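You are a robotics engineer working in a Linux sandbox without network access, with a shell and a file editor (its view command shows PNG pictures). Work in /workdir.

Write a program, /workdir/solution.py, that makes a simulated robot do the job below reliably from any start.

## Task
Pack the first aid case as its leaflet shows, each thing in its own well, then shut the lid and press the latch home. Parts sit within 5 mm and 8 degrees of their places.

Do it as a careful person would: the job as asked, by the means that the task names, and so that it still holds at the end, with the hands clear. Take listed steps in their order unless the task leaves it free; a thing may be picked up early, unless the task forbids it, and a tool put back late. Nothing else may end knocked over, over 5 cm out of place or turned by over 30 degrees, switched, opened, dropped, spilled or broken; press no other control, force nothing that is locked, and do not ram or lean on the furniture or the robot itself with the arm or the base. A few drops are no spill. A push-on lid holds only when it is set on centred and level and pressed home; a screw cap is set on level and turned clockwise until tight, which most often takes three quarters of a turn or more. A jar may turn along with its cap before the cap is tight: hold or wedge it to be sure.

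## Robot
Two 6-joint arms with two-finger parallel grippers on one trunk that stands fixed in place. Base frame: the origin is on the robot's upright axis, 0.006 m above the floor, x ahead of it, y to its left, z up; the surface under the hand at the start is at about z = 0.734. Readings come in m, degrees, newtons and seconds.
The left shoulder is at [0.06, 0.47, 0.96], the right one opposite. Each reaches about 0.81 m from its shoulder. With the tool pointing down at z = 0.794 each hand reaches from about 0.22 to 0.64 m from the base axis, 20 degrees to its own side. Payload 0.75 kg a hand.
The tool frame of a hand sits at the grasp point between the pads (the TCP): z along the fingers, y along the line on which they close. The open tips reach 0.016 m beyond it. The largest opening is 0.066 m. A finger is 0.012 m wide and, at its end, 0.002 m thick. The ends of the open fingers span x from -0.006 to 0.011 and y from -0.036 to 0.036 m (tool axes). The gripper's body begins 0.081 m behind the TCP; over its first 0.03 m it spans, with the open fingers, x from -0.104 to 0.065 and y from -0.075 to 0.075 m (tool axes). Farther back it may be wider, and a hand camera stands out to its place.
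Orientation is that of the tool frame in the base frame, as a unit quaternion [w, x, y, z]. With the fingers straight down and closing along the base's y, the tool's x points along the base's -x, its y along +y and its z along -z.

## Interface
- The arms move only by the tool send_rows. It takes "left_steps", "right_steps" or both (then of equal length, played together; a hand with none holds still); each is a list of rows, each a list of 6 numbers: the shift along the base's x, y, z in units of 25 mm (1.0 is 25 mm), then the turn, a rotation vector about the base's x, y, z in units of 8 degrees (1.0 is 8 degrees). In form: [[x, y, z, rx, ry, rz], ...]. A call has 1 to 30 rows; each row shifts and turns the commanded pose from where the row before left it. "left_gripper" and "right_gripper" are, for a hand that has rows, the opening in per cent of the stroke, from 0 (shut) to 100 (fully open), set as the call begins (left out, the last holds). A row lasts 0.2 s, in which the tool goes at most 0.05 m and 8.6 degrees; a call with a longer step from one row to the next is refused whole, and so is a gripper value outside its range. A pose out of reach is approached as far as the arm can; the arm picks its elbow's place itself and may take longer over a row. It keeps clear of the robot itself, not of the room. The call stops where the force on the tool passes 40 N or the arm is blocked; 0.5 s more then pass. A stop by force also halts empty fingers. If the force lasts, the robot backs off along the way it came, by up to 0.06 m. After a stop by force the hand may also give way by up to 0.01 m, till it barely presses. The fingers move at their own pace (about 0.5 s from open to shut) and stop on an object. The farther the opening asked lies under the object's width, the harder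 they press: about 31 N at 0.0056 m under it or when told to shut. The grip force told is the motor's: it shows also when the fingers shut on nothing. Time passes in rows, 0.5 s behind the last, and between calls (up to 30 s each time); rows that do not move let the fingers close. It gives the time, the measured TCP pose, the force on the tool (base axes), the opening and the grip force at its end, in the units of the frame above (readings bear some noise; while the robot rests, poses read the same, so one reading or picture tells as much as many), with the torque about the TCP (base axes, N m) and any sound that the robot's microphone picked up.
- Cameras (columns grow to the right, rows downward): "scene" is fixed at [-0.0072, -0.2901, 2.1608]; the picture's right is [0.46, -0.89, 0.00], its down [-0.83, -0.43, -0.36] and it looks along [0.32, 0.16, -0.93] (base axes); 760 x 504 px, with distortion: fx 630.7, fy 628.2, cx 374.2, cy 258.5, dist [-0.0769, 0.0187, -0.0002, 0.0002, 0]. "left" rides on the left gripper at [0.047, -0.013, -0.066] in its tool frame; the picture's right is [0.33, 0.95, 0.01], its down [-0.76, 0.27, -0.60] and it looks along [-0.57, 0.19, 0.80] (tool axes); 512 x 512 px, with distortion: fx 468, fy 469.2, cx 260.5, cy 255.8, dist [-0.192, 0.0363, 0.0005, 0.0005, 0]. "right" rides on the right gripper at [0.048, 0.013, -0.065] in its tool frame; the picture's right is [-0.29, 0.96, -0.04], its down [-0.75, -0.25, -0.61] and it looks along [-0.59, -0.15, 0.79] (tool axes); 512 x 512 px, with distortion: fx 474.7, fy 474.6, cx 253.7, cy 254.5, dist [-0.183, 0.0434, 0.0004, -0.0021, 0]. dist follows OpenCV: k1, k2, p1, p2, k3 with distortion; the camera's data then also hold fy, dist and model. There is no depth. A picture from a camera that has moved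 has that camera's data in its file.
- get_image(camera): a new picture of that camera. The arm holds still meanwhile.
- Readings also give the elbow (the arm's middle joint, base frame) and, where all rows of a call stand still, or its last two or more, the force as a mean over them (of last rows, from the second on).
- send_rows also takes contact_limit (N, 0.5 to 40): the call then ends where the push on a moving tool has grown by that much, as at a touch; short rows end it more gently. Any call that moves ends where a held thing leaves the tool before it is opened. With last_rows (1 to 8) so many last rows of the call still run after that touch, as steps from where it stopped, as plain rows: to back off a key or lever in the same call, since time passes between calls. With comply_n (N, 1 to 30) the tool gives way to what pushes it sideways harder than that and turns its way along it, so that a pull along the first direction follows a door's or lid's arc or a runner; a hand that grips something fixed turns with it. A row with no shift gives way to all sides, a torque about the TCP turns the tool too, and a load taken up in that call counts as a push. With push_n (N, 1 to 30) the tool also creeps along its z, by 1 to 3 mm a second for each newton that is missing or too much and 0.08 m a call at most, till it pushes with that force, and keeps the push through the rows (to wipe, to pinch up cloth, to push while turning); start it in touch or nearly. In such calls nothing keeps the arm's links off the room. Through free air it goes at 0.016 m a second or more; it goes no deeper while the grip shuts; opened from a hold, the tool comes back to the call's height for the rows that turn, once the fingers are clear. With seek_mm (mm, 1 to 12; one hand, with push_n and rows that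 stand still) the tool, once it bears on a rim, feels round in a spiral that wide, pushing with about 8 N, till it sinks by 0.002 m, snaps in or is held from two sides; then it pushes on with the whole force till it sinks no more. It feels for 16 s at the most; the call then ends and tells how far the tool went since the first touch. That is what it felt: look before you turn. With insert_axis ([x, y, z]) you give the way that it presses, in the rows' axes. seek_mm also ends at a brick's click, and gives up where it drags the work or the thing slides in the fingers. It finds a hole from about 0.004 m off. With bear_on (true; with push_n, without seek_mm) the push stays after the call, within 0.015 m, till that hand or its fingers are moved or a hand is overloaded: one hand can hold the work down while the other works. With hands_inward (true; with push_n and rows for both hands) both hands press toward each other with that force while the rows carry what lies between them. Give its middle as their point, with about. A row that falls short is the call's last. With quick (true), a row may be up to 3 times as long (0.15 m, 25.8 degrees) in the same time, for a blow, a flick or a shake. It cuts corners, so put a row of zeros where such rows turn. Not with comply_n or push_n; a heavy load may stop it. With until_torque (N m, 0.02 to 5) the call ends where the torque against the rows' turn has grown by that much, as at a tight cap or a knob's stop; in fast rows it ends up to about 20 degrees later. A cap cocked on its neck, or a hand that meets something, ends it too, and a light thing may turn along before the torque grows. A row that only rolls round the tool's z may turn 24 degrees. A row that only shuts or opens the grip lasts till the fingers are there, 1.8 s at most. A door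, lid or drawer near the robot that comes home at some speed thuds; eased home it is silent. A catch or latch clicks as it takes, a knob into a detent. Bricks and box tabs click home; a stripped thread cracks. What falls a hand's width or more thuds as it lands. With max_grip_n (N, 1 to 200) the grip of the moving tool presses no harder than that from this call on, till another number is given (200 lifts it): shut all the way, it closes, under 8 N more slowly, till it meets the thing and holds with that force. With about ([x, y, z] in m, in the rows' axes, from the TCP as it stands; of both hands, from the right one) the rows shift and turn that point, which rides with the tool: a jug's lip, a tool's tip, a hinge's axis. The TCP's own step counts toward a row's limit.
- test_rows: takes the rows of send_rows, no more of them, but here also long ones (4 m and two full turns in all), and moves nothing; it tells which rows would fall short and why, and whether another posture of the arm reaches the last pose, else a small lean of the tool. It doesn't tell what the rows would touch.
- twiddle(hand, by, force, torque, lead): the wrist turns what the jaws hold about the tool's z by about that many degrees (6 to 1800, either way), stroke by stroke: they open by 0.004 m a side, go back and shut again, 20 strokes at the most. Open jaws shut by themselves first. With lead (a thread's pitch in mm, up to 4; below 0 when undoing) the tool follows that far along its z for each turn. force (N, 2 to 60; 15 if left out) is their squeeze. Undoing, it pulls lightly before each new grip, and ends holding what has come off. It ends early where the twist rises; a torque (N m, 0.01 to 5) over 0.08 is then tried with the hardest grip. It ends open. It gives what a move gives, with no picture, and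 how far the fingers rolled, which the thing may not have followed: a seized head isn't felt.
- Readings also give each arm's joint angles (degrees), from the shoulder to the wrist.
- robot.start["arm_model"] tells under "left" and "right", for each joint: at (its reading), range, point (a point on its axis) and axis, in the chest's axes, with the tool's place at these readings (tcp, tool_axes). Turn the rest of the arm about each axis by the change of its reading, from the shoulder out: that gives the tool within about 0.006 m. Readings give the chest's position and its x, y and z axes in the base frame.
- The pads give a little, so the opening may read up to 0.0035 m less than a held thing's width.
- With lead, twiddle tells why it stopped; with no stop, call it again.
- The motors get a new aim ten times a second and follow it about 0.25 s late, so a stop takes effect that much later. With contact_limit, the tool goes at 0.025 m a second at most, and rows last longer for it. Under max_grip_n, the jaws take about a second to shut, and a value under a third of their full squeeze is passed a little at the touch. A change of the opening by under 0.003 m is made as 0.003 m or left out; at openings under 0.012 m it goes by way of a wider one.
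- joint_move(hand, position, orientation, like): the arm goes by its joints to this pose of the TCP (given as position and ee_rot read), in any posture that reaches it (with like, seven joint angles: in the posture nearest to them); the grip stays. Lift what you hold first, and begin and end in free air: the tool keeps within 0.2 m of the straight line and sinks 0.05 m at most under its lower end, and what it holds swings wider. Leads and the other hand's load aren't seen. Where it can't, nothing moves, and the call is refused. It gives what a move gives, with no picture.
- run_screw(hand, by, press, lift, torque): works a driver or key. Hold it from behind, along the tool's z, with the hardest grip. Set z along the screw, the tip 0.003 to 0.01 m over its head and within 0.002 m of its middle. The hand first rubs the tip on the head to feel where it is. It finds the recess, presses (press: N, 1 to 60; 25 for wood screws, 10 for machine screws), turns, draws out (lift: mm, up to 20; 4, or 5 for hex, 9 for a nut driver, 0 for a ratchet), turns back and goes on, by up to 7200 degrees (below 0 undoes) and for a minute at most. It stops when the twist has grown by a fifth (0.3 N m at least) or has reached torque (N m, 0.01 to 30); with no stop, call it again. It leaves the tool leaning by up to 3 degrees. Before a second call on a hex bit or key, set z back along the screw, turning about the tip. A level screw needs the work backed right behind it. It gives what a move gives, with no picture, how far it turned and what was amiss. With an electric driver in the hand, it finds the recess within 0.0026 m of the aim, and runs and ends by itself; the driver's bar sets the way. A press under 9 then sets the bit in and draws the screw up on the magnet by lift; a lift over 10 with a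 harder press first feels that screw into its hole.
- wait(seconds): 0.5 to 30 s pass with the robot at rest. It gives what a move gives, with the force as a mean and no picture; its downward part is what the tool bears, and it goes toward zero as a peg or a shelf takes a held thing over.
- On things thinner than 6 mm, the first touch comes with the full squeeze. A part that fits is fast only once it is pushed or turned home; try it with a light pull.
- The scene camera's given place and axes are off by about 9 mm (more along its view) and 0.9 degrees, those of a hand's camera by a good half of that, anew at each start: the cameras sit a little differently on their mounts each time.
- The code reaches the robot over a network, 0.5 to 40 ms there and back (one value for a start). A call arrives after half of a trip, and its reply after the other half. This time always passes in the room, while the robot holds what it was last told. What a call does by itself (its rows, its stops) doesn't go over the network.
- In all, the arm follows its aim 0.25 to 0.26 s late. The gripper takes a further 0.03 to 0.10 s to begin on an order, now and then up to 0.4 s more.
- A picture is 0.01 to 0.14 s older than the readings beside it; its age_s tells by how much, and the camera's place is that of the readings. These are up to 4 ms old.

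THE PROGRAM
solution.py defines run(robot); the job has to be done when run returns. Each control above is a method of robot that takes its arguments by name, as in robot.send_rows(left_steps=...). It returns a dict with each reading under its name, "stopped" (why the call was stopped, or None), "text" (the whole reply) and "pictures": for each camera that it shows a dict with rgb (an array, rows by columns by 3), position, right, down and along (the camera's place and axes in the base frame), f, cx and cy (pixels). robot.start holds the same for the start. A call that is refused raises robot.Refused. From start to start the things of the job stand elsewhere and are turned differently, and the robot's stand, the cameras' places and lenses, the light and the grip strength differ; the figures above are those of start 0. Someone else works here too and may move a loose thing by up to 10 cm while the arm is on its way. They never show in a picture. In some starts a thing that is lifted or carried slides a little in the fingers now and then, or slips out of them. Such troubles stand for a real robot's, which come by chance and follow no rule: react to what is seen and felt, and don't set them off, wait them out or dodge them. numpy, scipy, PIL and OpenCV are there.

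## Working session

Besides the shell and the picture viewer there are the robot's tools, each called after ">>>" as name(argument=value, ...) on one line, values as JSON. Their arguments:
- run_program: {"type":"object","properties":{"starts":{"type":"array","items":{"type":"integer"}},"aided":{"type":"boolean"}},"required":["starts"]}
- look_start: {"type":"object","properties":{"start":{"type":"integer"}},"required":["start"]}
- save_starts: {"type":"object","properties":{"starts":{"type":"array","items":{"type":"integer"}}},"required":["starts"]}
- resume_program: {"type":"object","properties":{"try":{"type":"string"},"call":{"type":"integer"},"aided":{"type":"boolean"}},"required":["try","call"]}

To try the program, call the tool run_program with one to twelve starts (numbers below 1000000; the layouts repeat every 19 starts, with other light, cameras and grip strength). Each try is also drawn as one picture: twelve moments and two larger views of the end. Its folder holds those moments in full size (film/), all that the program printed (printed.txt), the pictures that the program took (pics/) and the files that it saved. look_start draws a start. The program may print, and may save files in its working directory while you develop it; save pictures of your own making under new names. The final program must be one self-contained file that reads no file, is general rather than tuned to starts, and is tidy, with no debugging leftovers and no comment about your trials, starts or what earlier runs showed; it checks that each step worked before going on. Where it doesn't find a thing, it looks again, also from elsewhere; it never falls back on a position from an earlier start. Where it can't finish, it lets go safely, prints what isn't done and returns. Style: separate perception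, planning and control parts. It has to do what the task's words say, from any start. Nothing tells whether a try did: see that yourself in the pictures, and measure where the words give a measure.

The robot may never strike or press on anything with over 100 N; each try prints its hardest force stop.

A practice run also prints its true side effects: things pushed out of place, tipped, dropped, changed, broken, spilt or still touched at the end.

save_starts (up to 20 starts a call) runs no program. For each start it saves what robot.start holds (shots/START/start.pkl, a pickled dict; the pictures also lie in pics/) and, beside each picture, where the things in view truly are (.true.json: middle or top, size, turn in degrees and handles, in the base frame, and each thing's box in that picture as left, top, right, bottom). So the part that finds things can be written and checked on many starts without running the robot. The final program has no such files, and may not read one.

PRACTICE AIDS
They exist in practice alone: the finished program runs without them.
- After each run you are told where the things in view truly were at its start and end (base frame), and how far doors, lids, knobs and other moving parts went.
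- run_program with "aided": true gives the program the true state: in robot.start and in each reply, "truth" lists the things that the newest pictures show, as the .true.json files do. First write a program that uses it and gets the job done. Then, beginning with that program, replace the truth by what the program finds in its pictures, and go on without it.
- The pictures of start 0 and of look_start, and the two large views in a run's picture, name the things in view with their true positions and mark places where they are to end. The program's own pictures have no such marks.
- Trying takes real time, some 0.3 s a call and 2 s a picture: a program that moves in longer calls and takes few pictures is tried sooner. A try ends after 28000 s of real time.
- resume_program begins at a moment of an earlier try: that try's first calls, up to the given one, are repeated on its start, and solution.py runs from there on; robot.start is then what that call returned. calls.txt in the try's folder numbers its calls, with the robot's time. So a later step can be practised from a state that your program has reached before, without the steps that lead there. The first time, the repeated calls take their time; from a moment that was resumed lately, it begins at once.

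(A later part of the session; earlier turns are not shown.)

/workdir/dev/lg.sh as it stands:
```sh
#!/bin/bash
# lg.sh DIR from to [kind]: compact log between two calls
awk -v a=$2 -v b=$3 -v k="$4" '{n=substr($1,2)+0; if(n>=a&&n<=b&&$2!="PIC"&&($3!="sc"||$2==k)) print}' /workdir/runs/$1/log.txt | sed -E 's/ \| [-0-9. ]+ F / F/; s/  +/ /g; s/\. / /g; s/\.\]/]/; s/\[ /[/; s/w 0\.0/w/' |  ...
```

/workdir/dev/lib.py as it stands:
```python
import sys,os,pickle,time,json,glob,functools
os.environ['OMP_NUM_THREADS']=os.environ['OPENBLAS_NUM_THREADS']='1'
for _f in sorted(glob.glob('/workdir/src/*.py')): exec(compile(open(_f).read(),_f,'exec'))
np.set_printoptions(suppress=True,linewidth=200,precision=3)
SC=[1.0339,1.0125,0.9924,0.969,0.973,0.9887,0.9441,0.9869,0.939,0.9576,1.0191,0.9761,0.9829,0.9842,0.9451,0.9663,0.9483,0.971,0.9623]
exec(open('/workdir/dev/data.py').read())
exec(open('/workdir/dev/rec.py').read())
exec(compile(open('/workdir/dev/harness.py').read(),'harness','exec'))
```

```bash
cd /workdir && cat src/90_run.py && cat src/70_job.py
```

```text
PATIENCE, MOST_MOVES = 25, 70  # how many setbacks the job puts up with, and how many moves of things


class Job:
    def __init__(self, robot):
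        self.world = world = World(robot.start)
        eyes, motion = Eyes(robot, world), MotionPlanner(world)
        finder, closing = Finder(world, eyes), ClosingPlanner(world, motion)
        self.planner = PackingPlanner(world, motion)
        self.case_planner = CasePlanner(world, self.planner, closing)
        self.hands = Hands(robot, world, motion, eyes)
        self.survey = Survey(world, self.hands, eyes, finder)
        self.packer = Packer(world, self.hands, eyes, self.planner)
        self.closer = Closer(world, self.hands, eyes, finder, closing)
        self.arrangements = 2  # how often the case may still be slid before the packing begins
        self.centrings = 3  # how often things may still be centred before the lid is shut
        self.moves_made, self.closed = 0, False
        self.troubles = (Setback, robot.Refused, ArithmeticError, LookupError, ValueError)

    def carry_out(self, moves):
        for move in moves:
            if self.moves_made == MOST_MOVES:
                raise Setback("the work gets no further", PATIENCE)
            self.moves_made += 1
            self.packer.carry_out(move)

    def make_room(self, urgent):
        moves = self.case_planner.moves(urgent)
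        if not moves:
            raise Setback("no hand can get at the next piece of work", 4)
        self.carry_out(moves)

    def work(self):
        """Put right what a setback has left, and do the rest of the job."""
        for hand in HANDS:
            self.packer.free(hand)
        self.survey.take_stock()
        while self.arrangements:
            moves = self.case_planner.moves()
            self.carry_out(moves)
            self.arrangements = (self.arrangements - 1) * bool(moves)
        while not all(self.world.filled(seat) for seat in SEATS):
            if move := self.planner.packing_move() or self.planner.freeing_move():
                self.carry_out([move])
            else:
                self.make_room(self.planner.pairs())
        for thing in self.world.contents(self.world.first(CASE)):
            while self.centrings and (move := self.planner.centring_move(thing)):
                self.centrings -= 1
                self.packer.centre(move, thing)
        self.centrings = 0
        while not self.closed:
            self.closed = self.closer.close()
            if not self.closed:
                self.make_room([LID])
        for hand in HANDS:
            self.hands.park(hand)

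    def give_up(self):
        """Put down what the hands hold, clear them and tell what is left."""
        for attempt, hand in itertools.product(range(4), HANDS):
            with suppress(*self.troubles):
                if attempt > 1 and self.world.load(hand):
                    self.packer.abandon(hand)
                self.packer.free(hand)
                self.hands.park(hand)
        left = [f"packing the {seat.kind.name}" for seat in SEATS if not self.world.filled(seat)]
        left += ["shutting the lid"] * bool(self.world.lid > 4 * DEG) + ["pressing the latch home"] * (not self.closed)
        print(f"Not done: {', '.join(left) or 'parking the hands'}.")


def run(robot):
    job, patience = Job(robot), PATIENCE
    while patience > 0:
        try:
            job.work()
            print("The case is packed, shut and latched.")
            return
        except job.troubles as trouble:
            patience -= trouble.gravity if isinstance(trouble, Setback) else 4
            print(f"Setback: {trouble}.")
    job.give_up()
PARKED = np.array([14, -20, 85, 0, 110, 0]) * DEG
ON_TABLE, TUMBLED = doubt(4, 4, 0.4, 0.3, 0.3, 6), doubt(5, 5, 5, 10, 10, 10)
IN_GRIP, CANTED, SLIPPED = doubt(1.5, 0.6, 1.5, 2, 3, 2), doubt(2, 1, 2, 3, 5, 3), doubt(5, 0.5, 5, 1.5, 8, 1.5)


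class Hands:
    """Moves the two arms about and looks at things with them."""

    def __init__(self, robot, world, motion, eyes):
        self.world, self.motion, self.eyes = world, motion, eyes
        self.arms = {}
        for hand in HANDS:
            self.arms[hand] = Arm(robot, world, hand, self.arms)

    def grip(self, hand, opening, squeeze=None):
        return self.arms[hand].grip(opening, squeeze)

    def slide(self, hand, tool, pace=0.02, **options):
        self.arms[hand].follow([self.motion.line(hand, self.world.tool(hand), tool)], pace, **options)

    def settle(self, hand, tool, within):
        """Go to a pose and correct what the joints' friction leaves over."""
        for attempt in range(4):
            miss = self.world.tool(hand)[:3, 3] - tool[:3, 3]
            if np.linalg.norm(miss * [1, 1, 0.4]) < within:
                break
            if attempt and np.linalg.norm(miss) > 8 * MM:
                raise Setback("something is in the hand's way")
            self.slide(hand, tool, 0.01, learning=0.6)

    def go(self, hand, q):
        route = self.motion.route(hand, q)
        if route is None:
            raise Setback("no free way for the arm")
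        self.arms[hand].follow([via[None] for via in route])

    def way_out(self, hand, tool, without=(), least=0.03, grazes=(1,)):
        body, obstacles = Body.now(self.world, hand), Obstacles.around(self.world, without)
        for graze in grazes:
            if (pose := self.motion.way_out(body, obstacles, tool, least, graze * MM)) is not None:
                return pose
        raise Setback("no room for the hand")

    def back_off(self, hand, tool, without=()):
        return shift(*self.motion.back_off(Body.now(self.world, hand), Obstacles.around(self.world, without), tool))

    def withdraw(self, hand, without=()):
        self.slide(hand, self.way_out(hand, self.world.tool(hand), without, 0.02, (1, 3, 8, 20, 100)), 0.012)

    def park(self, hand):
        if travel(self.world.joints(hand), PARKED * MIRROR[hand]) > 0.05:
            self.go(hand, PARKED * MIRROR[hand])

    def rise(self, hand, height=0.16):
        """Go straight up as far as there is room, to pass over whatever may stand near, and park."""
        world = self.world
        tools = shift(z=np.arange(0, world.table + height - world.tool(hand)[2, 3], 0.01)) @ world.tool(hand)
        q = solve_joints(hand, tools)
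        gap = Obstacles.around(world, arm=other_hand(hand)).clearance(Body.now(world, hand), q)
        clear = (gap >= np.minimum(gap[:1], 0.01)) & np.isfinite(self.motion.strain(hand, q)) & (travel(q, q[:1]) < 0.35)
        if clear[:3].sum() == 3:
            self.slide(hand, tools[np.logical_and.accumulate(clear)][-1])
        self.park(hand)

    def look_at(self, hand, points, distance, least=0.0, **preferences):
        """A view of the points from a good place, or None if the hand can get to none."""
        if not self.world.load(hand) and self.world.stances[hand].opening < STROKE - 4 * MM:
            self.grip(hand, STROKE)
        for q, share in self.motion.viewpoints(hand, points, distance, **preferences)[:5]:
            if share > least and self.motion.route(hand, q):
                self.go(hand, q)
                return self.eyes.take(hand)
        return None

    def look_with_either(self, hand, points, distance, **preferences):
        """A view by this hand or, failing that, by the other."""
        for seer in (hand, other_hand(hand)):
            self.park(other_hand(seer))
            if view := self.look_at(seer, points, distance, **preferences):
                return view
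        return None


class Survey:
    """Finds out where everything is, and how the arms err."""

    def __init__(self, world, hands, eyes, finder):
        self.world, self.hands, self.eyes, self.finder = world, hands, eyes, finder

    def take_stock(self):
        """Find whatever has not been found yet or has gone astray."""
        world = self.world
        views = [] if world.leaflet else self.begin()
        for thing in [thing for thing in world.things if thing.astray]:
            for hand in HANDS:
                self.hands.rise(hand)
            (self.find_case_again if thing.kind is CASE else self.find_again)(thing)
        self.search(views)
        world.unknown = 0.0

    def begin(self):
        """Find the case, the table and the leaflet; gives the views taken on the way."""
        world, views = self.world, []
        world.things = []
        for hand in HANDS:
            self.hands.rise(hand, 0.42)
        area = np.mgrid[0.27:0.8:0.035, -0.78:0.6:0.035, 0:1].reshape(3, -1).T + (world.table + 0.015) * Z
        for y, hand in itertools.product((0, -0.2, 0.2, -0.4, 0.4), HANDS):
            self.hands.park(other_hand(hand))
            patch = area[np.linalg.norm(area[:, :2] - area[:, :2].mean(0) - (0, y), axis=1) < 0.25]
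            if view := self.hands.look_at(hand, patch, 0.45, effort=0.05):
                views.append(view)
                if self.finder.things([CASE], [view], doubt(10, 10, 0.3, 0.1, 0.1, 5)):
                    break
        else:
            raise Setback("the case is nowhere to be seen", 10)
        world.loosen(world.first(CASE), doubt(40, 40, 0, 0, 0, 6))
        self.eyes.confirm(view, world.first(CASE))
        for hand in (view.hand, other_hand(view.hand)):
            views += self.calibrate(hand)
        list(self.sweep(area, views, 0.45, 8))
        self.finder.desk(views)
        self.finder.leaflet(views)
        world.unknown = 0.125
        return views

    def calibrate(self, hand):
        """Look at the case with the wrist turned in many ways."""
        case, views, good = self.world.first(CASE), [], 0
        for roll in (0, 70, 140, -70, -140, -30, 30, 100, -100):
            near = np.array([45, 0, 70, 0, 90, roll]) * DEG * MIRROR[hand]
            view = self.hands.look_at(hand, self.world.points(case), 0.38, near=near, effort=1.0)
            if view:
                views.append(view)
                good += bool(self.eyes.confirm(view, case))
            if good == 5:
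                break
        self.hands.park(hand)
        return views

    def sweep(self, area, views, distance, most):
        """Adds views, and yields them, till nearly all free points of the area are seen twice."""
        world = self.world
        if world.first(CASE):
            local = carry(scaled(inverse(world.within(CASE, np.eye(4))), 1), area)
            area = area[(block_distance(local - CASE_BULK.middle, CASE_BULK.blocks[0, 3:]) > 0.01) | (local[:, 2] > 0.04)]
        seen = sum((self.eyes.in_sight(view, area) for view in views), np.zeros(len(area)))
        for _ in range(most):
            wanted = np.vstack([area[seen < 2], area[seen < 1]])
            if len(wanted) < 0.03 * len(area) + 1:
                break
            left = wanted[:, 1] > -0.03
            hand = HANDS[int(left.mean() < 0.5)]
            self.hands.park(other_hand(hand))
            view = self.hands.look_at(hand, wanted[left == (hand == "left")], distance, effort=0.05)
            if view:
                views.append(view)
                seen += self.eyes.in_sight(view, area)
                yield view

    def search(self, views):
        """Find all that is missing on the table, and make sure of each thing by a closer look."""
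        world = self.world
        area = carry(shift(z=world.table + 0.015) @ world.desk, np.mgrid[-0.33:0.25:0.03, -0.58:0.59:0.03, 0:1].reshape(3, -1).T)
        behind = carry(inverse(world.leaflet[1]), area)
        area = area[(behind[:, 2] > 0) | (np.abs(behind[:, 1]) > world.leaflet[0].half[1])]
        for distance in (0.4, 0.33, 0.28, 0.28):
            self.make_sure(self.finder.things(world.missing(), views, ON_TABLE))
            if world.missing() and distance < 0.3:
                self.find_fallen(world.pose(world.first(CASE))[:3, 3])
            if not world.missing():
                return
            views = list(self.sweep(area, [], distance, 10))
        raise Setback("not found: " + ", ".join(kind.name for kind in world.missing()), 10)

    def look_around(self, points, distance):
        """Yields views of the points from four different sides."""
        places = []
        for hand in sorted(2 * HANDS):
            self.hands.park(other_hand(hand))
            if view := self.hands.look_at(hand, points, distance, unlike=places):
                places.append(self.world.camera(view)[:3, 3])
                yield view

    def find_case_again(self, case):
        self.world.unknown = 0.3
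        if not any(map(self.finder.moved_case, self.look_around(self.world.points(case), 0.45))):
            raise Setback("the case is nowhere to be seen", 10)
        case.astray, self.world.unknown = False, 0.125

    def find_again(self, thing):
        """Look for a thing around where it was; if that fails, it counts as missing."""
        world, kind = self.world, thing.kind
        place, contents = world.pose(thing)[:3, 3] * [1, 1, 0], world.contents(thing)
        world.things = [other for other in world.things if other is not thing and other not in contents]
        around = np.mgrid[-0.12:0.13:0.03, -0.12:0.13:0.03, 0:1].reshape(3, -1).T
        around = around[np.linalg.norm(around, axis=1) < 0.135] + place + (world.table + 0.015) * Z
        world.unknown = 0.125
        self.make_sure(self.finder.things([kind], list(self.sweep(around, [], 0.32, 4)), ON_TABLE))
        if kind in world.missing():
            self.find_fallen(place)
        for other in contents:
            other.holder = world.first(kind) if other.holder is thing else other.holder
        world.things += contents * bool(world.first(kind))

    def find_fallen(self, place):
        """Look near a place for missing things that lie in or on others."""
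        world, case = self.world, self.world.first(CASE)
        points = np.mgrid[-0.09:0.1:0.03, -0.09:0.1:0.03, 0:1].reshape(3, -1).T + (*place[:2], world.table + 0.08)
        views = []
        for view in self.look_around(points, 0.28):
            self.eyes.confirm(view, case)
            views.append(view)
        self.make_sure(self.finder.things(world.missing(), views, TUMBLED, place))
        for thing, seat in itertools.product(world.things, SEATS):
            if seat.kind is thing.kind and not thing.seat and seat.takes(world.pose(thing), world.seat_pose(seat)):
                world.put(thing, world.pose(thing), doubt(*seat.play), world.first(seat.holder))
                thing.seat = seat

    def make_sure(self, things):
        world, waiting = self.world, sorted(things, key=lambda thing: self.world.pose(thing)[1, 3])
        doubted = []
        while waiting:
            first = waiting[0]
            place = world.pose(first)[:3, 3]
            group = [thing for thing in waiting if np.linalg.norm(world.pose(thing)[:3, 3] - place) < 0.15 and first not in doubted]
            hand = HANDS[int(place[1] < 0)]
            self.hands.park(other_hand(hand))
            view = self.hands.look_at(hand, np.vstack([world.points(thing, most=20) for thing in group + [first]]), 0.26)
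< truncated lines 312-324 >
..., hands, eyes, planner):
        self.world, self.hands, self.eyes, self.planner = world, hands, eyes, planner
        self.widths = dict.fromkeys(HANDS, 0.0)  # of what each hand gripped last

    def review(self, view, thing):
        """Check the case and the loose things in a view; tells whether `thing` is where it should be."""
        world = self.world
        others = [other for other in world.things if other is not thing and (other.holder is None or other.kind is TRAY)]
        for other in others:
            self.eyes.confirm(view, other)
        return self.eyes.confirm(view, thing)

    def straddle(self, move, within=1.3 * MM):
        """Bring the open jaws around a thing, looking at it from afar and once more from close by."""
        world, hands, hand, thing = self.world, self.hands, move.hand, move.thing
        hands.park(other_hand(hand))
        planned = world.pose(thing)
        world.loosen(thing, doubt(2, 2, 0, 0, 0, 2))
        view = hands.look_at(hand, world.points(thing), 0.13 + 1.5 * thing.kind.shape.reach,
                             near=solve_joints(hand, planned @ move.grip), effort=1.0, slant=(0, 60))
        if view and self.review(view, thing) is False:
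            raise lost(thing)
        obstacles = Obstacles.around(world, [thing, *move.nudged] if move.width > 0.01 else [])
        plays = np.array([12] if move.nudged else [24, 18, 12]) * MM
        plays = plays if np.allclose(move.grip, move.held) else np.array([STROKE])
        hands.grip(hand, hands.motion.opening(hand, obstacles, world.pose(thing) @ move.grip, move.width + plays))
        back = hands.back_off(hand, world.pose(thing) @ move.grip, move.nudged)
        hands.go(hand, solve_joints(hand, hands.way_out(hand, back @ world.pose(thing) @ move.grip, move.nudged, 0.02)))
        hands.slide(hand, back @ world.pose(thing) @ move.grip, 0.012, learning=0.7)
        if self.review(self.eyes.take(hand), thing) is False:
            raise lost(thing)
        tool = world.pose(thing) @ move.grip
        tips = [carry(tool, finger_points(side, world.stances[hand].opening, [16])) for side in (-1, 1)]
        hands.settle(hand, shift(z=max(world.table + 3 * MM - np.array(tips)[..., 2].min(), 0)) @ tool, within)
        self.widths[hand] = move.width

    def seize(self, move, squeeze):
        self.straddle(move)
        width, kind = self.hands.grip(move.hand, 0.0, squeeze), move.thing.kind
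        self.widths[move.hand] = max(width, move.width)
        if not max(move.width - (27 if kind.soft else 20) * MM, MM) < width < move.width + 8 * MM:
            raise Setback(f"the grip on the {kind.name} failed")

    def centre(self, move, thing):
        """Pinch a thing lightly in its well and shift it to the middle."""
        hands, hand = self.hands, move.hand
        self.straddle(move, 0.6 * MM)
        hands.grip(hand, move.width - 5 * MM, thing.kind.squeeze)
        hands.settle(hand, shift(z=MM) @ self.world.pose(thing.holder) @ move.held, 0.9 * MM)
        hands.grip(hand, STROKE)
        hands.withdraw(hand)
        self.verify_seat(hand, thing, move.goal)

    def pick(self, move):
        world, hand, thing = self.world, move.hand, move.thing
        self.seize(move, thing.kind.squeeze)
        slip = to_step(inverse(world.tool(hand)) @ world.pose(thing) @ move.held) * [1, 0, 1, 0, 1, 0]
        world.put(thing, world.tool(hand) @ to_pose(slip) @ inverse(move.held), IN_GRIP * (1 + thing.kind.soft), hand)
        world.gripped.add(thing.kind)
        thing.seat = None

    def slide_case(self, move):
        world, hands, hand, case = self.world, self.hands, move.hand, move.thing
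        self.seize(move, 15.0 if move.width > WEDGED else CASE.squeeze)  # a hard grip aslant would tip it
        grip, before = inverse(world.pose(case)) @ world.tool(hand), world.pose(case)
        try:
            hands.slide(hand, shift(z=-MM) @ move.goal @ shift(z=(before - move.goal)[2, 3]) @ grip, 0.008, learning=0.0)
        finally:
            hands.grip(hand, move.width + PICK_PLAY)
            step = to_step(inverse(before) @ world.tool(hand) @ inverse(grip)) * [1, 1, 0, 0, 0, 1]
            world.put(case, before @ to_pose(step), doubt(7, 7, 0.3, 0.1, 0.1, 7))
        hands.slide(hand, hands.back_off(hand, world.tool(hand)) @ world.tool(hand), 0.012)
        hands.withdraw(hand)

    def canted(self, view, thing):
        """Whether a view suggests that a held thing has turned in the jaws; if so, its pose is doubted."""
        suspect = not thing.kind.soft and self.eyes.has_moved(view, thing, CANTED)
        self.world.loosen(thing, suspect * CANTED)
        return suspect

    def inspect_load(self, hand):
        """Measure with the hand's own camera how the held thing sits in the fingers."""
        world, arm, thing = self.world, self.hands.arms[hand], self.world.load(hand)
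        view = self.eyes.take(hand)
        world.loosen(thing, doubt(0.7, 0.2, 0.7, 0.4, 1.5, 0.4))
        canted = self.canted(view, thing)
        if seen := self.review(view, thing):
            world.loosen(thing, (canted or thing.kind is TRAY) * CANTED / 2)
        else:
            world.loosen(thing, SLIPPED)
            if seen := self.eyes.confirm(view, thing):
                world.loosen(thing, SLIPPED)
        if not arm.holds() or not (seen or arm.presses()):
            world.put(thing, world.pose(thing), ON_TABLE)
            raise lost(thing)

    def witness(self, hand, seat, enough):
        """Let the other hand look at the held thing from the side, till its foot's place is known well enough."""
        world, thing, holder = self.world, self.world.load(hand), self.world.first(seat.holder)
        foot = np.r_[inverse(world.pose(thing))[:3, 2] * -seat.kind.rests[seat.rest][2, 3], 1]
        world.loosen(thing, thing.kind.soft * doubt(1, 1, 1, 2, 2, 1))
        for _ in range(1 + 2 * thing.kind.soft):
            spread = world.uncertainty(lambda state: (inverse(world.pose(holder, state)) @ world.pose(thing, state) @ foot)[:, :2])
            sizes, axes = np.linalg.eigh(spread)
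            if np.sqrt(sizes[1]) < enough:
                break
            points = np.vstack([world.points(thing, most=50), world.points(world.first(CASE), most=15)])
            arc = np.arange(0, 181, 30)[:, None] * DEG
            blind = points.mean(0) + np.cos(arc) * (world.pose(holder)[:3, :2] @ axes[:, 1]) + np.sin(arc) * Z
            view = self.hands.look_at(other_hand(hand), points, 0.22, 0.1, slant=(25, 80), rises=(-0.05, 0.0, 0.05),
                                      effort=0.05, unlike=blind)
            if view:
                self.canted(view, thing)
                if self.review(view, thing) is False:
                    world.loosen(thing, 2 * IN_GRIP)
                    self.eyes.confirm(view, thing)

    def measure_load(self, hand, seat, enough):
        """Tells how far the held thing turns out to have shifted in the fingers."""
        thing = self.world.load(hand)
        before = self.world.in_hand(thing)
        self.inspect_load(hand)
        if seat:
            self.witness(hand, seat, enough)
        return offset(thing.kind, before, self.world.in_hand(thing))

    def place(self, move):
        world, hands, hand, thing, goal = self.world, self.hands, move.hand, move.thing, move.goal
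        seat = goal if isinstance(goal, Seat) else None

        def holder():
            return world.holder_pose(seat) if seat else shift(z=world.table)

        def aim(lift):
            return shift(z=lift) @ holder() @ target @ inverse(world.in_hand(thing))

        hands.withdraw(hand, move.nudged)
        self.inspect_load(hand)
        for attempt in range(5):
            pose = self.planner.placing(thing, move.width, goal)
            if pose is None:
                raise Setback(f"the {thing.kind.name} sits badly in the fingers")
            target, lift = inverse(holder()) @ pose, 0.012
            if seat:
                bottom = world.points(thing, world.seat_pose(seat))[:, 2].min()
                lift = max(bottom + seat.depth * MM * world.scale - world.points(thing, pose)[:, 2].min() + 0.006, 0.0)
            hands.park(other_hand(hand))
            hands.go(hand, solve_joints(hand, hands.way_out(hand, aim(lift), least=0.02)))
            if self.measure_load(hand, seat, 2.5 * MM) > 3 * MM and attempt < 2:
                continue
            hands.park(other_hand(hand))
            entry = world.tool(hand)[:3, 3] - aim(lift)[:3, 3]
            for part in (0.8, 0.3, 0.0)[int(np.linalg.norm(entry) < 0.05):]:
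                hands.slide(hand, shift(*part * entry * [part, part, 1]) @ aim(lift), 0.012, learning=0.7)
            if seat:
                self.measure_load(hand, seat, (0.45 + 0.2 * seat.play[0]) * MM)
            if hands.motion.reaches(hand, np.array([aim(lift), aim(0.0)])):
                hands.settle(hand, aim(lift), (0.8 if seat else 5) * MM)
                if self.lower(hand, aim, lift, holder()[:3, 0] * (seat.sidestep * MM if seat else 0)):
                    break
                hands.slide(hand, aim(lift), 0.01)
            hands.park(other_hand(hand))
            hands.withdraw(hand)
        else:
            raise Setback(f"the {thing.kind.name} won't go in")
        self.let_go(move, seat)

    def lower(self, hand, aim, lift, sidestep):
        """Lower the held thing by stages; tells whether it went all the way."""
        height = (lift - 0.02 + 2 * np.linalg.norm(sidestep)) * (lift > 0.028)
        self.hands.slide(hand, aim(height), 0.006, learning=0.0)
        self.inspect_load(hand)
        if self.world.tool(hand)[2, 3] - aim(height)[2, 3] > max(0.4 * (lift - height), 5 * MM):
            return False
        if sidestep.any():
            self.hands.slide(hand, shift(*sidestep) @ aim(height), 0.006, learning=0.0)
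        if height:
            self.hands.slide(hand, shift(*sidestep / 2) @ aim(0.0), 0.008, learning=0.0)
        return not height or self.world.tool(hand)[2, 3] - aim(0.0)[2, 3] < 7 * MM

    def let_go(self, move, seat):
        world, hands, hand, thing = self.world, self.hands, move.hand, move.thing
        pose = world.pose(thing)
        obstacles, openings = Obstacles.around(world), move.width + thing.kind.release + np.array([11, 7, 3, 0]) * MM
        opening = hands.grip(hand, hands.motion.opening(hand, obstacles, world.tool(hand), openings))
        ideal = (world.seat_pose(seat) if seat else move.goal) @ thing.kind.symmetry
        ideal = ideal[np.argmin(np.linalg.norm(ideal - pose, axis=(1, 2)))]
        world.put(thing, ideal, doubt(2.5, 2.5, 2.5, 3, 3, 3) if seat else ON_TABLE, seat and world.first(seat.holder))
        if opening < move.width + 3 * MM:
            hands.slide(hand, shift(z=0.01) @ world.tool(hand), 0.006, learning=0.0)
            hands.grip(hand, hands.motion.opening(hand, obstacles, world.tool(hand), openings + 4 * MM))
        hands.park(other_hand(hand))
        hands.slide(hand, hands.back_off(hand, world.tool(hand)) @ world.tool(hand), 0.012)
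        hands.withdraw(hand)

    def verify(self, move):
        thing = move.thing
        for _ in range(2):
            view = self.hands.look_with_either(move.hand, self.world.points(thing), 0.15 + 1.5 * thing.kind.shape.reach)
            if view and self.review(view, thing):
                return
        raise lost(thing)

    def verify_seat(self, hand, thing, seat):
        """Weigh, in one view or more, whether the thing sits in its seat or askew."""
        world, views = self.world, []
        ideal, thing.seat = scaled(seat.pose, world.scale), None
        for _ in range(3):
            view = self.hands.look_with_either(hand, world.points(thing), 0.14 + 1.5 * thing.kind.shape.reach, slant=(10, 45),
                                               unlike=[world.camera(view)[:3, 3] for view in views])
            if not view:
                break
            views.append(view)
            related = self.review(view, thing.holder) or len(views) > 1
            seated, _ = self.eyes.suppose(views, thing, ideal, doubt(*seat.play))
            free, pose = self.eyes.suppose(views, thing, ideal, doubt(4, 4, 5, 5, 5, 5))
            close = seat.takes(pose, ideal)
            if related and seated > max(seat.proof, free * (0.8 if close or len(views) > 1 else 1)):
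                world.put(thing, world.seat_pose(seat), doubt(*seat.play), thing.holder)
                self.eyes.confirm(view, thing)
                thing.seat = seat
                return
        if not views or free < (seat.proof - 0.02 if close else 0.35):
            raise lost(thing)
        world.put(thing, world.holder_pose(seat) @ pose, doubt(1, 1, 1, 1, 1, 1), thing.holder)
        if not close:
            raise Setback(f"the {thing.kind.name} sits askew")
        thing.seat = seat

    def free(self, hand):
        """After a setback: put down what the hand holds, and bring it out into the open."""
        world, hands, thing = self.world, self.hands, self.world.load(hand)
        width = self.widths[hand]
        if thing:
            self.inspect_load(hand)
            for rests in (thing.kind.rests[:1], thing.kind.rests):
                spots = self.planner.spots(thing, Obstacles.around(world), rests)
                goal = self.planner.placing(thing, width, spots) if len(spots) else None
                if goal is not None:
                    move = Move(thing, hand, None, None, width, goal, 0.0)
                    self.place(move)
                    return self.verify(move)
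            raise Setback(f"there is no place to put the {thing.kind.name} down")
        astray = [thing for thing in world.things if thing.astray and thing.kind is not CASE]
        obstacles = Obstacles.around(world, astray)
        if hands.arms[hand].gripped is not None:
            hands.grip(hand, hands.motion.opening(hand, obstacles, world.tool(hand), width + np.array([16, 12, 8]) * MM))
        if obstacles.clearance(Body.now(world, hand), world.joints(hand)[None])[0] < 0.015:
            hands.withdraw(hand, astray)

    def abandon(self, hand):
        """The last resort: lower the held thing till it touches something, and let go of it there."""
        world, hands, thing, above = self.world, self.hands, self.world.load(hand), self.world.tool(hand)
        with suppress(Setback):
            hands.slide(hand, shift(z=world.table - world.points(thing)[:, 2].min()) @ above, 0.005, learning=0.0, contact_limit=20)
        hands.grip(hand, self.widths[hand] + 16 * MM)
        world.put(thing, world.pose(thing), TUMBLED)
        hands.slide(hand, above)

    def carry_out(self, move):
        if move.thing.kind is CASE:
            self.slide_case(move)
        else:
            self.pick(move)
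            self.place(move)
        if isinstance(move.goal, Seat):
            self.verify_seat(move.hand, move.thing, move.goal)
        else:
            self.verify(move)
```

```bash
cd /workdir && sed -n 150,260p src/20_things.py && sed -n 235,262p src/55_tasks.py && cat dev/harness.py | sed -n 90,150p
```

```text
    return Kind("first aid case", shape.finish(), [shift(z=2.5 * MM)], squeeze=200.0, cant=0.7,
                grasps=Grasps.around(shape, contacts, np.arange(-60, 61, 10)))


def latch():
    shape = Shape(1.5).box((-38, 38), (-5.8, -3.2), (-34, 3.1), GREEN)
    shape.faces((-38, 38), (-3.2, 3), (-3, 3), GREEN)
    for a, b in ((11.6, 4.2), (4.2, 11.6)):
        shape.faces((-a, a), (-6, -5.8), (-13.2 - b, -13.2 + b), WHITE)
    arm = np.array([(0, 0, 11.6), (4.2, 0, 11.6), (4.2, 0, 4.2), (11.6, 0, 4.2), (11.6, 0, 0)])
    for mirror, k in itertools.product(itertools.product((-1, 1), (1,), (-1, 1)), range(4)):
        shape.line(*arm[k:k + 2] * mirror + (0, -6, -13.2))
    return Kind("latch", shape.finish())


FLOOR, LEDGE, RIM = 4.0, 61.6, 93.05
HINGE, LATCH_PIVOT = shift(0, 83.6 * MM, 95.5 * MM), shift(0, -169.3 * MM, 10.8 * MM)
LID = Shape().box((-133, 133), (-165, -2.5), (-2.5, 41), WHITE).block((-56, 56), (-92, -35), (41, 56)).finish()
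LATCH_FACE = np.array([0, -5.8, -27]) * MM  # where the latch is pressed
CASE_BULK = Shape().box((-133, 133), (-88, 88), (-2, RIM), WHITE).finish()
CASE, LATCH, TRAY, POT, REEL = case(), latch(), tray(), pot(), reel()
WHITE_CARTON = carton("white dressing carton", (45.4, 108.5, 35.5), WHITE)
PURPLE_CARTON = carton("purple lozenge carton", (29.6, 51.3, 49.3), PURPLE)
YELLOW_CARTON = carton("yellow plaster carton", (29.6, 73.9, 76.9), YELLOW)
SALINE, ANTISEPTIC = bottle("small saline bottle", (150, 190, 225)), bottle("small antiseptic bottle", BROWN)
LONG_BANDAGE = bandage("long crepe bandage", 14.9, 49.3, [(39, 0.4), (32, 0.1), (22, 0.0)], (0, 4), release=2 * MM)
SHORT_BANDAGE = bandage("short crepe bandage", 13.9, 29.6, [(0, 0.0), (10, 12.0), (20, 16.0)], (3,), facets=180,
                        release=-5 * MM, dented=Shape(2.0).lathe(roll_profile(9.8, 13.9, 29.6)).post(0, 0, 13.9, (-29.6, 29.6)).finish())


@dataclass(eq=False)
class Seat:
    """Where a thing belongs in its holder, and the ways in which it may be let go there."""
    kind: Kind
    holder: Kind
    foot: tuple  # the middle of its underside
    depth: float  # how far its well or peg guides it
    leans: tuple = ()  # degrees that it may still lean when let go
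    gaps: tuple = (0,)  # how far above the bottom it may be let go
    fall: float = 0.1  # the cost of each mm of that
    rest: int = 0
    facing: float = 0.0
    play: tuple = (1, 1, 0.7, 1, 1, 2)  # mm and degrees
    sidestep: float = 0.0  # mm along the holder's x, once past its rim, to clear a lower wall
    proof: float = 0.27  # the share of its edges that must show there
    ends: float = 0.0  # where the well is a loose fit: the height at which fingertips can centre it by its ends

    @property
    def pose(self):
        return shift(*np.array(self.foot) * MM) @ turn(2, self.facing) @ self.kind.rests[self.rest]

    def takes(self, pose, ideal):
        """Whether a thing at this pose can only be in the seat."""
        miss = (pose - ideal)[:3, 3] / MM
        return (np.hypot(*miss[:2]) < 2 + 2.5 * self.play[0] and abs(miss[2]) < 2.5 + 0.15 * self.depth
                and twist(self.kind, pose, ideal) < (2 + 2.3 * max(self.play[3:])) * DEG)

    def releases(self):
        """Poses in the holder and their costs."""
        tips = [(0, 0)] + list(itertools.product(self.leans, np.arange(0, 360, 45 if self.kind.round else 90)))
        foot, rows = shift(*np.array(self.foot) * MM), []
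        for (lean, towards), gap in itertools.product(tips, self.gaps):
            tip = turn(2, towards * DEG) @ turn(1, lean * DEG) @ turn(2, -towards * DEG)
            pose = foot @ tip @ inverse(foot) @ self.pose
            sunk = [carry(p, self.kind.shape.edges[:, :3])[:, 2].min() for p in (self.pose, pose)]
            rows.append((shift(z=gap * MM + sunk[0] - sunk[1]) @ pose, 0.2 * lean + self.fall * (gap - self.gaps[0])))
        return (np.array(column) for column in zip(*rows))


# The leaflet's steps in their order; within a step the order is free.
STEPS = (
    [Seat(WHITE_CARTON, CASE, (-91.8, 0, FLOOR), 14.7, (4, 8, 12), (0, 8, 17, 26, 35)),
     Seat(PURPLE_CARTON, CASE, (-36.6, 32.6, FLOOR), 14.7, (4, 8), (0, 8, 17, 26)),
     Seat(POT, CASE, (-36.6, -34.6, FLOOR), 14.7, (4, 8), (0, 8, 17, 26))],
    [Seat(YELLOW_CARTON, CASE, (57.3, 0, FLOOR), 33.6, (3,), (2, 10, 18))],
    [Seat(LONG_BANDAGE, CASE, (16.75, y, FLOOR), 43.7, (), (5, 13, 24), rest=1, play=(2.2, 2.2, 1, 3, 3, 2))
     for y in (51.35, 0, -51.35)],
    [Seat(SALINE, CASE, (103.75, 39.5, FLOOR), 38.7, (), (1, 10)),
     Seat(ANTISEPTIC, CASE, (103.75, -39.5, FLOOR), 38.7, (), (1, 10))],
    [Seat(TRAY, CASE, (-69.2, 0, LEDGE), RIM - LEDGE, play=(1, 1, 0.7, 0.6, 0.6, 0.7), sidestep=-2, proof=0.58)],
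    [Seat(SHORT_BANDAGE, TRAY, (39.3, 0, 3), 24.6, (6,), (9, 12, 15, 18, 22, 26), fall=0.35, facing=np.pi / 2,
          play=(3, 3, 1, 1, 1, 4), ends=25.2),
     *(Seat(REEL, TRAY, (-19.7, y, 3), 18.1, (), (1, 6, 12)) for y in (37.6, -37.6))],
)
TRAY_SEAT = STEPS[4][0]
SEATS = [seat for step in STEPS for seat in step]
DESK = np.array([0.35, 0.6])  # half the table's top


def lid_pose(angle):
    return HINGE @ turn(0, -np.asarray(angle))


def latch_pose(lid, angle):
    return lid_pose(lid) @ LATCH_PIVOT @ turn(0, -np.asarray(angle))


def cover_angles(pose):
    """How far lid and latch stand open, from the latch's pose in the case."""
    lid = wrap(heading(LATCH_PIVOT[1:3, 3]) - heading((pose - HINGE)[1:3, 3]))
    return lid, wrap(-heading(pose[1:3, 1]) - lid)


def leaflet_shape(width):
    """The leaflet's board; it leans back from its lower edge, which lies along y."""
    return Shape(8.0).box((0, 0.75 * width / MM), (-width / 2 / MM, width / 2 / MM), (-4, 0), PAPER).finish()


LEAFLET_LEAN = turn(1, -62 * DEG)


                    move = self.towards(thing, seat, near[:count])
                    if move:
                        reserved = [(HAND, world.pose(thing) @ move.grip, 1)]
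                        move = self.aside(other, reserved) or (move if gaps[other] < 0.02 else None)
                    if move:
                        return move
        return None

    def centring_move(self, thing):
        """If a thing lies too far from the middle of its well: how to take it by its ends, in its holder's frame."""
        world, seat, kind = self.world, thing.seat, thing.kind
        here, ideal = world.pose(thing), world.seat_pose(seat)
        if not seat.ends or (np.linalg.norm((here - ideal)[:2, 3]) < 2.7 * MM and twist(kind, here, ideal) < 4.5 * DEG):
            return None
        tilts = np.arange(-55, 56, 5) * DEG
        tips = shift(*np.array(seat.foot[:2]) * MM, (seat.ends + 5 * np.abs(np.sin(tilts))) * MM) @ turn(1, tilts) @ DOWN
        holds, width = scaled(inverse(seat.pose) @ tips, world.scale) @ shift(*-TIP), 2 * kind.shape.half[2] * world.scale
        grasps = Grasps(holds, np.full(len(holds), width), 4 * np.abs(tilts))
        options = Options(self.motion, Obstacles.around(world, [thing, thing.holder]), kind, grasps, HANDS, *self.releases(ideal))
        if (k := options.cheapest()) is None:
            return None
        tools = np.array([shift(*(here - ideal)[:2, 3]) @ options.tool[k], options.tool[k]])
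        return Move(thing.holder, HANDS[options.hand[k]], *inverse(world.pose(thing.holder)) @ tools, width, seat, options.cost[k])

    def placing(self, thing, width, goal):
        """Where to let go of a held thing, given how it sits in the hand; None if it can't be done."""
        grasp = Grasps(inverse(self.world.in_hand(thing))[None], np.array([width]), np.zeros(1))
        options = Options(self.motion, Obstacles.around(self.world), thing.kind, grasp, [thing.holder], *self.releases(goal))
def survey_report(w,s):
    """errors of found things against the truth, after removing the best rigid plane motion"""
    T=[(KINDS[t['name']],item_pose(t,s)) for t in truths(s) if t['name'] in KINDS]; P=[]
    for t in w.things:
        c=[p for k,p in T if k is t.kind]
        if c: P.append((t,w.pose(t),min(c,key=lambda p:np.linalg.norm((p-w.pose(t))[:2,3]))))
    if not P: return 'nothing'
    d=np.array([(a-b)[:3,3] for t,a,b in P]); m=np.median(d,0)
    out=f'n {len(w.things)} scale {w.scale-SC[s%19]:+.3f} med {mm(m)} '
    for (t,a,b),e in zip(P,d-m):
        if np.linalg.norm(e)>.005 or twist(t.kind,a,b)>3*DEG: out+=f'{short(t.kind)} {np.linalg.norm(e)*1e3:.0f}/{twist(t.kind,a,b)/DEG:.0f} '
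    return out+' missing '+','.join(short(k) for k in w.missing())
def start_no(): return int(os.getcwd().split('start')[-1])
def refresh(job):
    """give an old checkpoint the parts that the code has gained since"""
    w=job.world; w.ghosts=getattr(w,'ghosts',[])
    if not hasattr(job,'closer'):
        C=ClosingPlanner(w,job.hands.motion); job.survey.finder=Finder(w,job.survey.eyes); job.case_planner=CasePlanner(w,job.planner,C)
        job.closer=Closer(w,job.hands,job.survey.eyes,job.survey.finder,C); job.arranged=any(t.seat for t in w.things); job.closed=False
    if not hasattr(job.packer,'widths'):
        job.packer.widths=dict.fromkeys(HANDS,.03)
        for h,a in job.hands.arms.items():
            q=job.world.stances[h].q; old=tool_pose(h,q-np.array([0,.18,.04,.6,.3,0])*DEG*weight_torques(h,q)+np.array([.16,1.08,.3,.14,.18,.17])*DEG*a.lead); new=a._command(q,a.lead); a.command=a.command@inverse(old)@new; a.learning=1.
    job.arrangements=getattr(job,'arrangements',2*(not getattr(job,'arranged',0)))
    for a in job.hands.arms.values(): a.gripped=getattr(a,'gripped',None); a.arms=job.hands.arms
    job.moves_made=getattr(job,'moves_made',0); job.centrings=getattr(job,'centrings',3)
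def cached_case_moves(job,key):
    f=f'/workdir/tmp/casemoves_{key}.pkl'; w=job.world
    if not os.path.exists(f): ms=job.case_planner.moves(); open(f,'wb').write(dumps([(w.things.index(m.thing),m) for m in ms]))
    ms=loads(open(f,'rb').read())
    for i,m in ms: m.thing=w.things[i]
    return [m for i,m in ms]

def dev_run(robot,resume=None,patience=8,moves=999):
    if isinstance(resume,list): resume=[r for r in resume if r[0].endswith('start%d'%start_no())][0]
    job=begin(robot,resume); out=[]; G.moves=moves
    try:
        while patience>0:
            try: job.work(); out.append('DONE'); break
            except Setback as e:
                patience-=e.gravity; where=[f.name for f in traceback.extract_tb(e.__traceback__) if 'src' in f.filename][2:]
                log('SETBACK',e,where); checkpoint(); out.append(f'{G.r.n}:{str(e)[:50]}@{where[-2:]}')
    except Exception as e: out.append(repr(e)[:100]); log(traceback.format_exc())
    checkpoint(); log('END'); print(' | '.join(out+G.flags),G.r.n,round(time.process_time()))

def true_offsets(truth,seats,s):
    """true offset of the things from their seats, in the holder's axes"""
    out=[]; sc=SC[s%19]
    for seat in seats:
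        hs=[t for t in truth if t['name']==seat.holder.name]; ts=[t for t in truth if t['name']==seat.kind.name]
        if not hs or not ts: out.append(short(seat.kind)+'?'); continue
        h=hs[0]; H=shift(h['centre'][0],h['centre'][1],h['foot_top_z'][0])@turn(2,h['yaw']*DEG)
        if seat.holder is CASE: H=H@shift(0,-3*MM*sc,2.5*MM*sc)
        mid=(scaled(seat.pose,sc)@np.r_[seat.kind.shape.middle*sc,1])[:3]
        t=min(ts,key=lambda t:np.linalg.norm(carry(inverse(H),np.array([t['centre']]))[0]-mid)); e=carry(inverse(H),np.array([t['centre']]))[0]-mid
        if 'corners' in t:
            c=np.array(t['corners']); a=unit(max([c[1]-c[0]+c[2]-c[3],c[2]-c[1]+c[3]-c[0]],key=np.linalg.norm)); ang=np.arccos(min(1,abs(a@(H@seat.pose)[:3,2])))/DEG*(seat.kind is SHORT_BANDAGE)
        else:
            ang=t.get('tilt',0); ang=min(ang,180-ang)
            if not seat.kind.round: ang=np.hypot(ang,(t['yaw']-h['yaw']+90)%180-90)
        out.append(f'{short(seat.kind)} {e[0]*1e3:.0f},{e[1]*1e3:.0f},{e[2]*1e3:.0f}/{ang:.0f}'+'!'*bool(np.linalg.norm(e)>4.5*MM or ang>6.5))
```

```bash
cd /workdir && ls runs | tail -12; ls runs/052_start1016 | head; sh dev/lg.sh 052_start1016 598 675 | cut -c1-200 | head -80
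```

```text
046_start226
047_start226
048_start1011
048_start1012
048_start1015
048_start1016
048_start1017
048_start1024
049_start1015
050_start1015
051_start1011
052_start1016
calls.txt
ck
film
film.png
log.txt
pics
printed.txt
rec.pkl
solution.py
[598] MOVE reel r seat c2 grip (4.7 -1.7 18.1 | -28.7 -162.7 -3.8) cpu 2
[603] grip r 60.7 -> 60.1 0.1 
[604] move r straddle by 0.8 31.3 2.2 miss -1.1 -0.7 0.8 F[16 2 -4] w601 
[605] move r straddle by 1.0 0.7 -20.8 miss -0.7 0.1 -0.4 F[3 0 4] w601 
[607] move r settle by 0.6 0.0 -25.1 miss -0.3 0.1 -0.7 F[-12 -0 4] w601 
[608] grip r 0.0 -> 35.7 19.9 
[609] move r withdraw by 0.0 -0.0 20.0 miss -0.1 -0.1 0.7 F[-2 -0 -7] w357 
[610] load shift (0.3 -0.1 -0.1 | 0.1 -0.4 0.0)
[612] move r place by -286.9 531.2 87.3 miss 0.2 -1.9 -0.2 F[-5 -14 1] w357 
[613] load shift (0.1 0.0 -0.2 | 0.1 -0.1 0.0)
[613] witness shift 0.0 0.0 0.0 | 0.0 0.0 0.0
[614] move r place by -0.4 1.5 -13.5 miss 0.4 -0.2 0.8 F[2 3 4] w357 
[615] move r place by -0.5 0.4 -6.6 miss -0.4 -0.5 -1.6 F[0 -0 3] w357 
[616] load shift (0.1 0.0 -0.1 | 0.1 -0.0 0.0)
[616] witness shift 0.0 0.0 0.0 | 0.0 0.0 0.0
[617] move r lower by 0.3 0.4 -20.8 miss 1.0 1.5 1.1 F[3 11 10] w357 
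[618] load shift (-0.2 -0.0 -0.1 | 0.2 -0.2 0.1)
[618] release at -1.2 1.0 2.2 0.1 tilt 15.8
[619] grip r 52.7 -> 52.7 0.1 
[620] move r let_go by -0.3 -0.2 25.0 miss 0.4 1.1 3.4 F[1 5 -6] w527 
[621] move r withdraw by -0.1 0.1 20.0 miss 0.1 1.2 3.0 F[-1 -2 -7] w527 
[622] grip r 66.0 -> 65.7 0.1 
[624] suppose 1 0.73 -0.9 0.8 1.3 0.2
[624] suppose 1 0.74 -1.0 1.0 2.1 0.4
[624] DONE reel r seat c2 [-0.9 0.8 1.2 / 0.3] TRUE reel -1,2,1/0 ''
[624] MOVE short l seat c0 grip (38.4 3.6 40.1 | 0.0 180.0 0.0) cpu 6
[629] grip l 66.0 -> 65.8 0.2 
[630] move l straddle by 15.6 -57.7 -102.5 miss 1.4 -1.2 2.3 F[-6 11 1] w658 
[631] move l straddle by -1.4 1.1 -22.3 miss -0.2 -0.3 -1.5 F[-3 6 2] w658 
[633] move l settle by 0.3 1.0 -24.0 miss 1.0 -0.2 1.8 F[1 -4 4] w658 
[634] move l settle by -1.0 0.2 -1.8 miss -1.3 -0.9 0.3 F[4 -4 4] w658 
[635] move l settle by 1.3 0.9 -0.3 miss 0.1 0.7 0.0 F[-8 11 0] w658 
[636] move l settle by -0.1 -0.7 -0.0 miss 1.1 -1.1 1.5 F[-6 9 -0] w658 
[637] grip l 51.6 -> 49.8 0.0 
[638] move l settle by -3.8 -1.1 -0.4 miss -1.4 0.5 -1.4 F[-9 16 0] w498 
[639] move l settle by 1.4 -0.5 1.4 miss -0.0 0.0 0.3 F[11 -18 -2] w498 
[640] grip l 66.0 -> 65.8 0.0 
[641] move l withdraw by 6.2 -0.0 29.3 miss 0.8 1.3 -2.0 F[-1 1 -8] w658 
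[643] suppose 1 0.20 7.9 4.0 0.4 0.6
[643] suppose 1 0.20 6.7 5.3 8.9 10.1
[646] suppose 2 0.19 5.9 4.2 -0.6 1.5
[646] suppose 2 0.27 7.1 4.8 7.1 13.6
[648] suppose 3 0.20 7.2 3.3 -2.1 2.1
[648] suppose 3 0.32 6.8 4.6 8.5 12.7
[648] DONE short l seat c0 [-1.7 3.6 -0.4 / 6.8] TRUE short 2,1,-0/6 Setback('the short crepe bandage is not where it should be')
[648] SETBACK the short crepe bandage is not where it should be ['verify_seat']
[671] Traceback (most recent call last):
[671] END
```

```bash
cd /workdir && ls runs/052_start1016/pics | tail -12; python3 dev/show.py -s400 052_start1016 628:short 632:short 643:short 646:short 648:short 2>&1 | tail -3
```

```text
715_left.json
715_left.png
717_left.json
717_left.png
719_left.json
719_left.png
722_right.json
722_right.png
724_right.json
724_right.png
727_left.json
727_left.png
```

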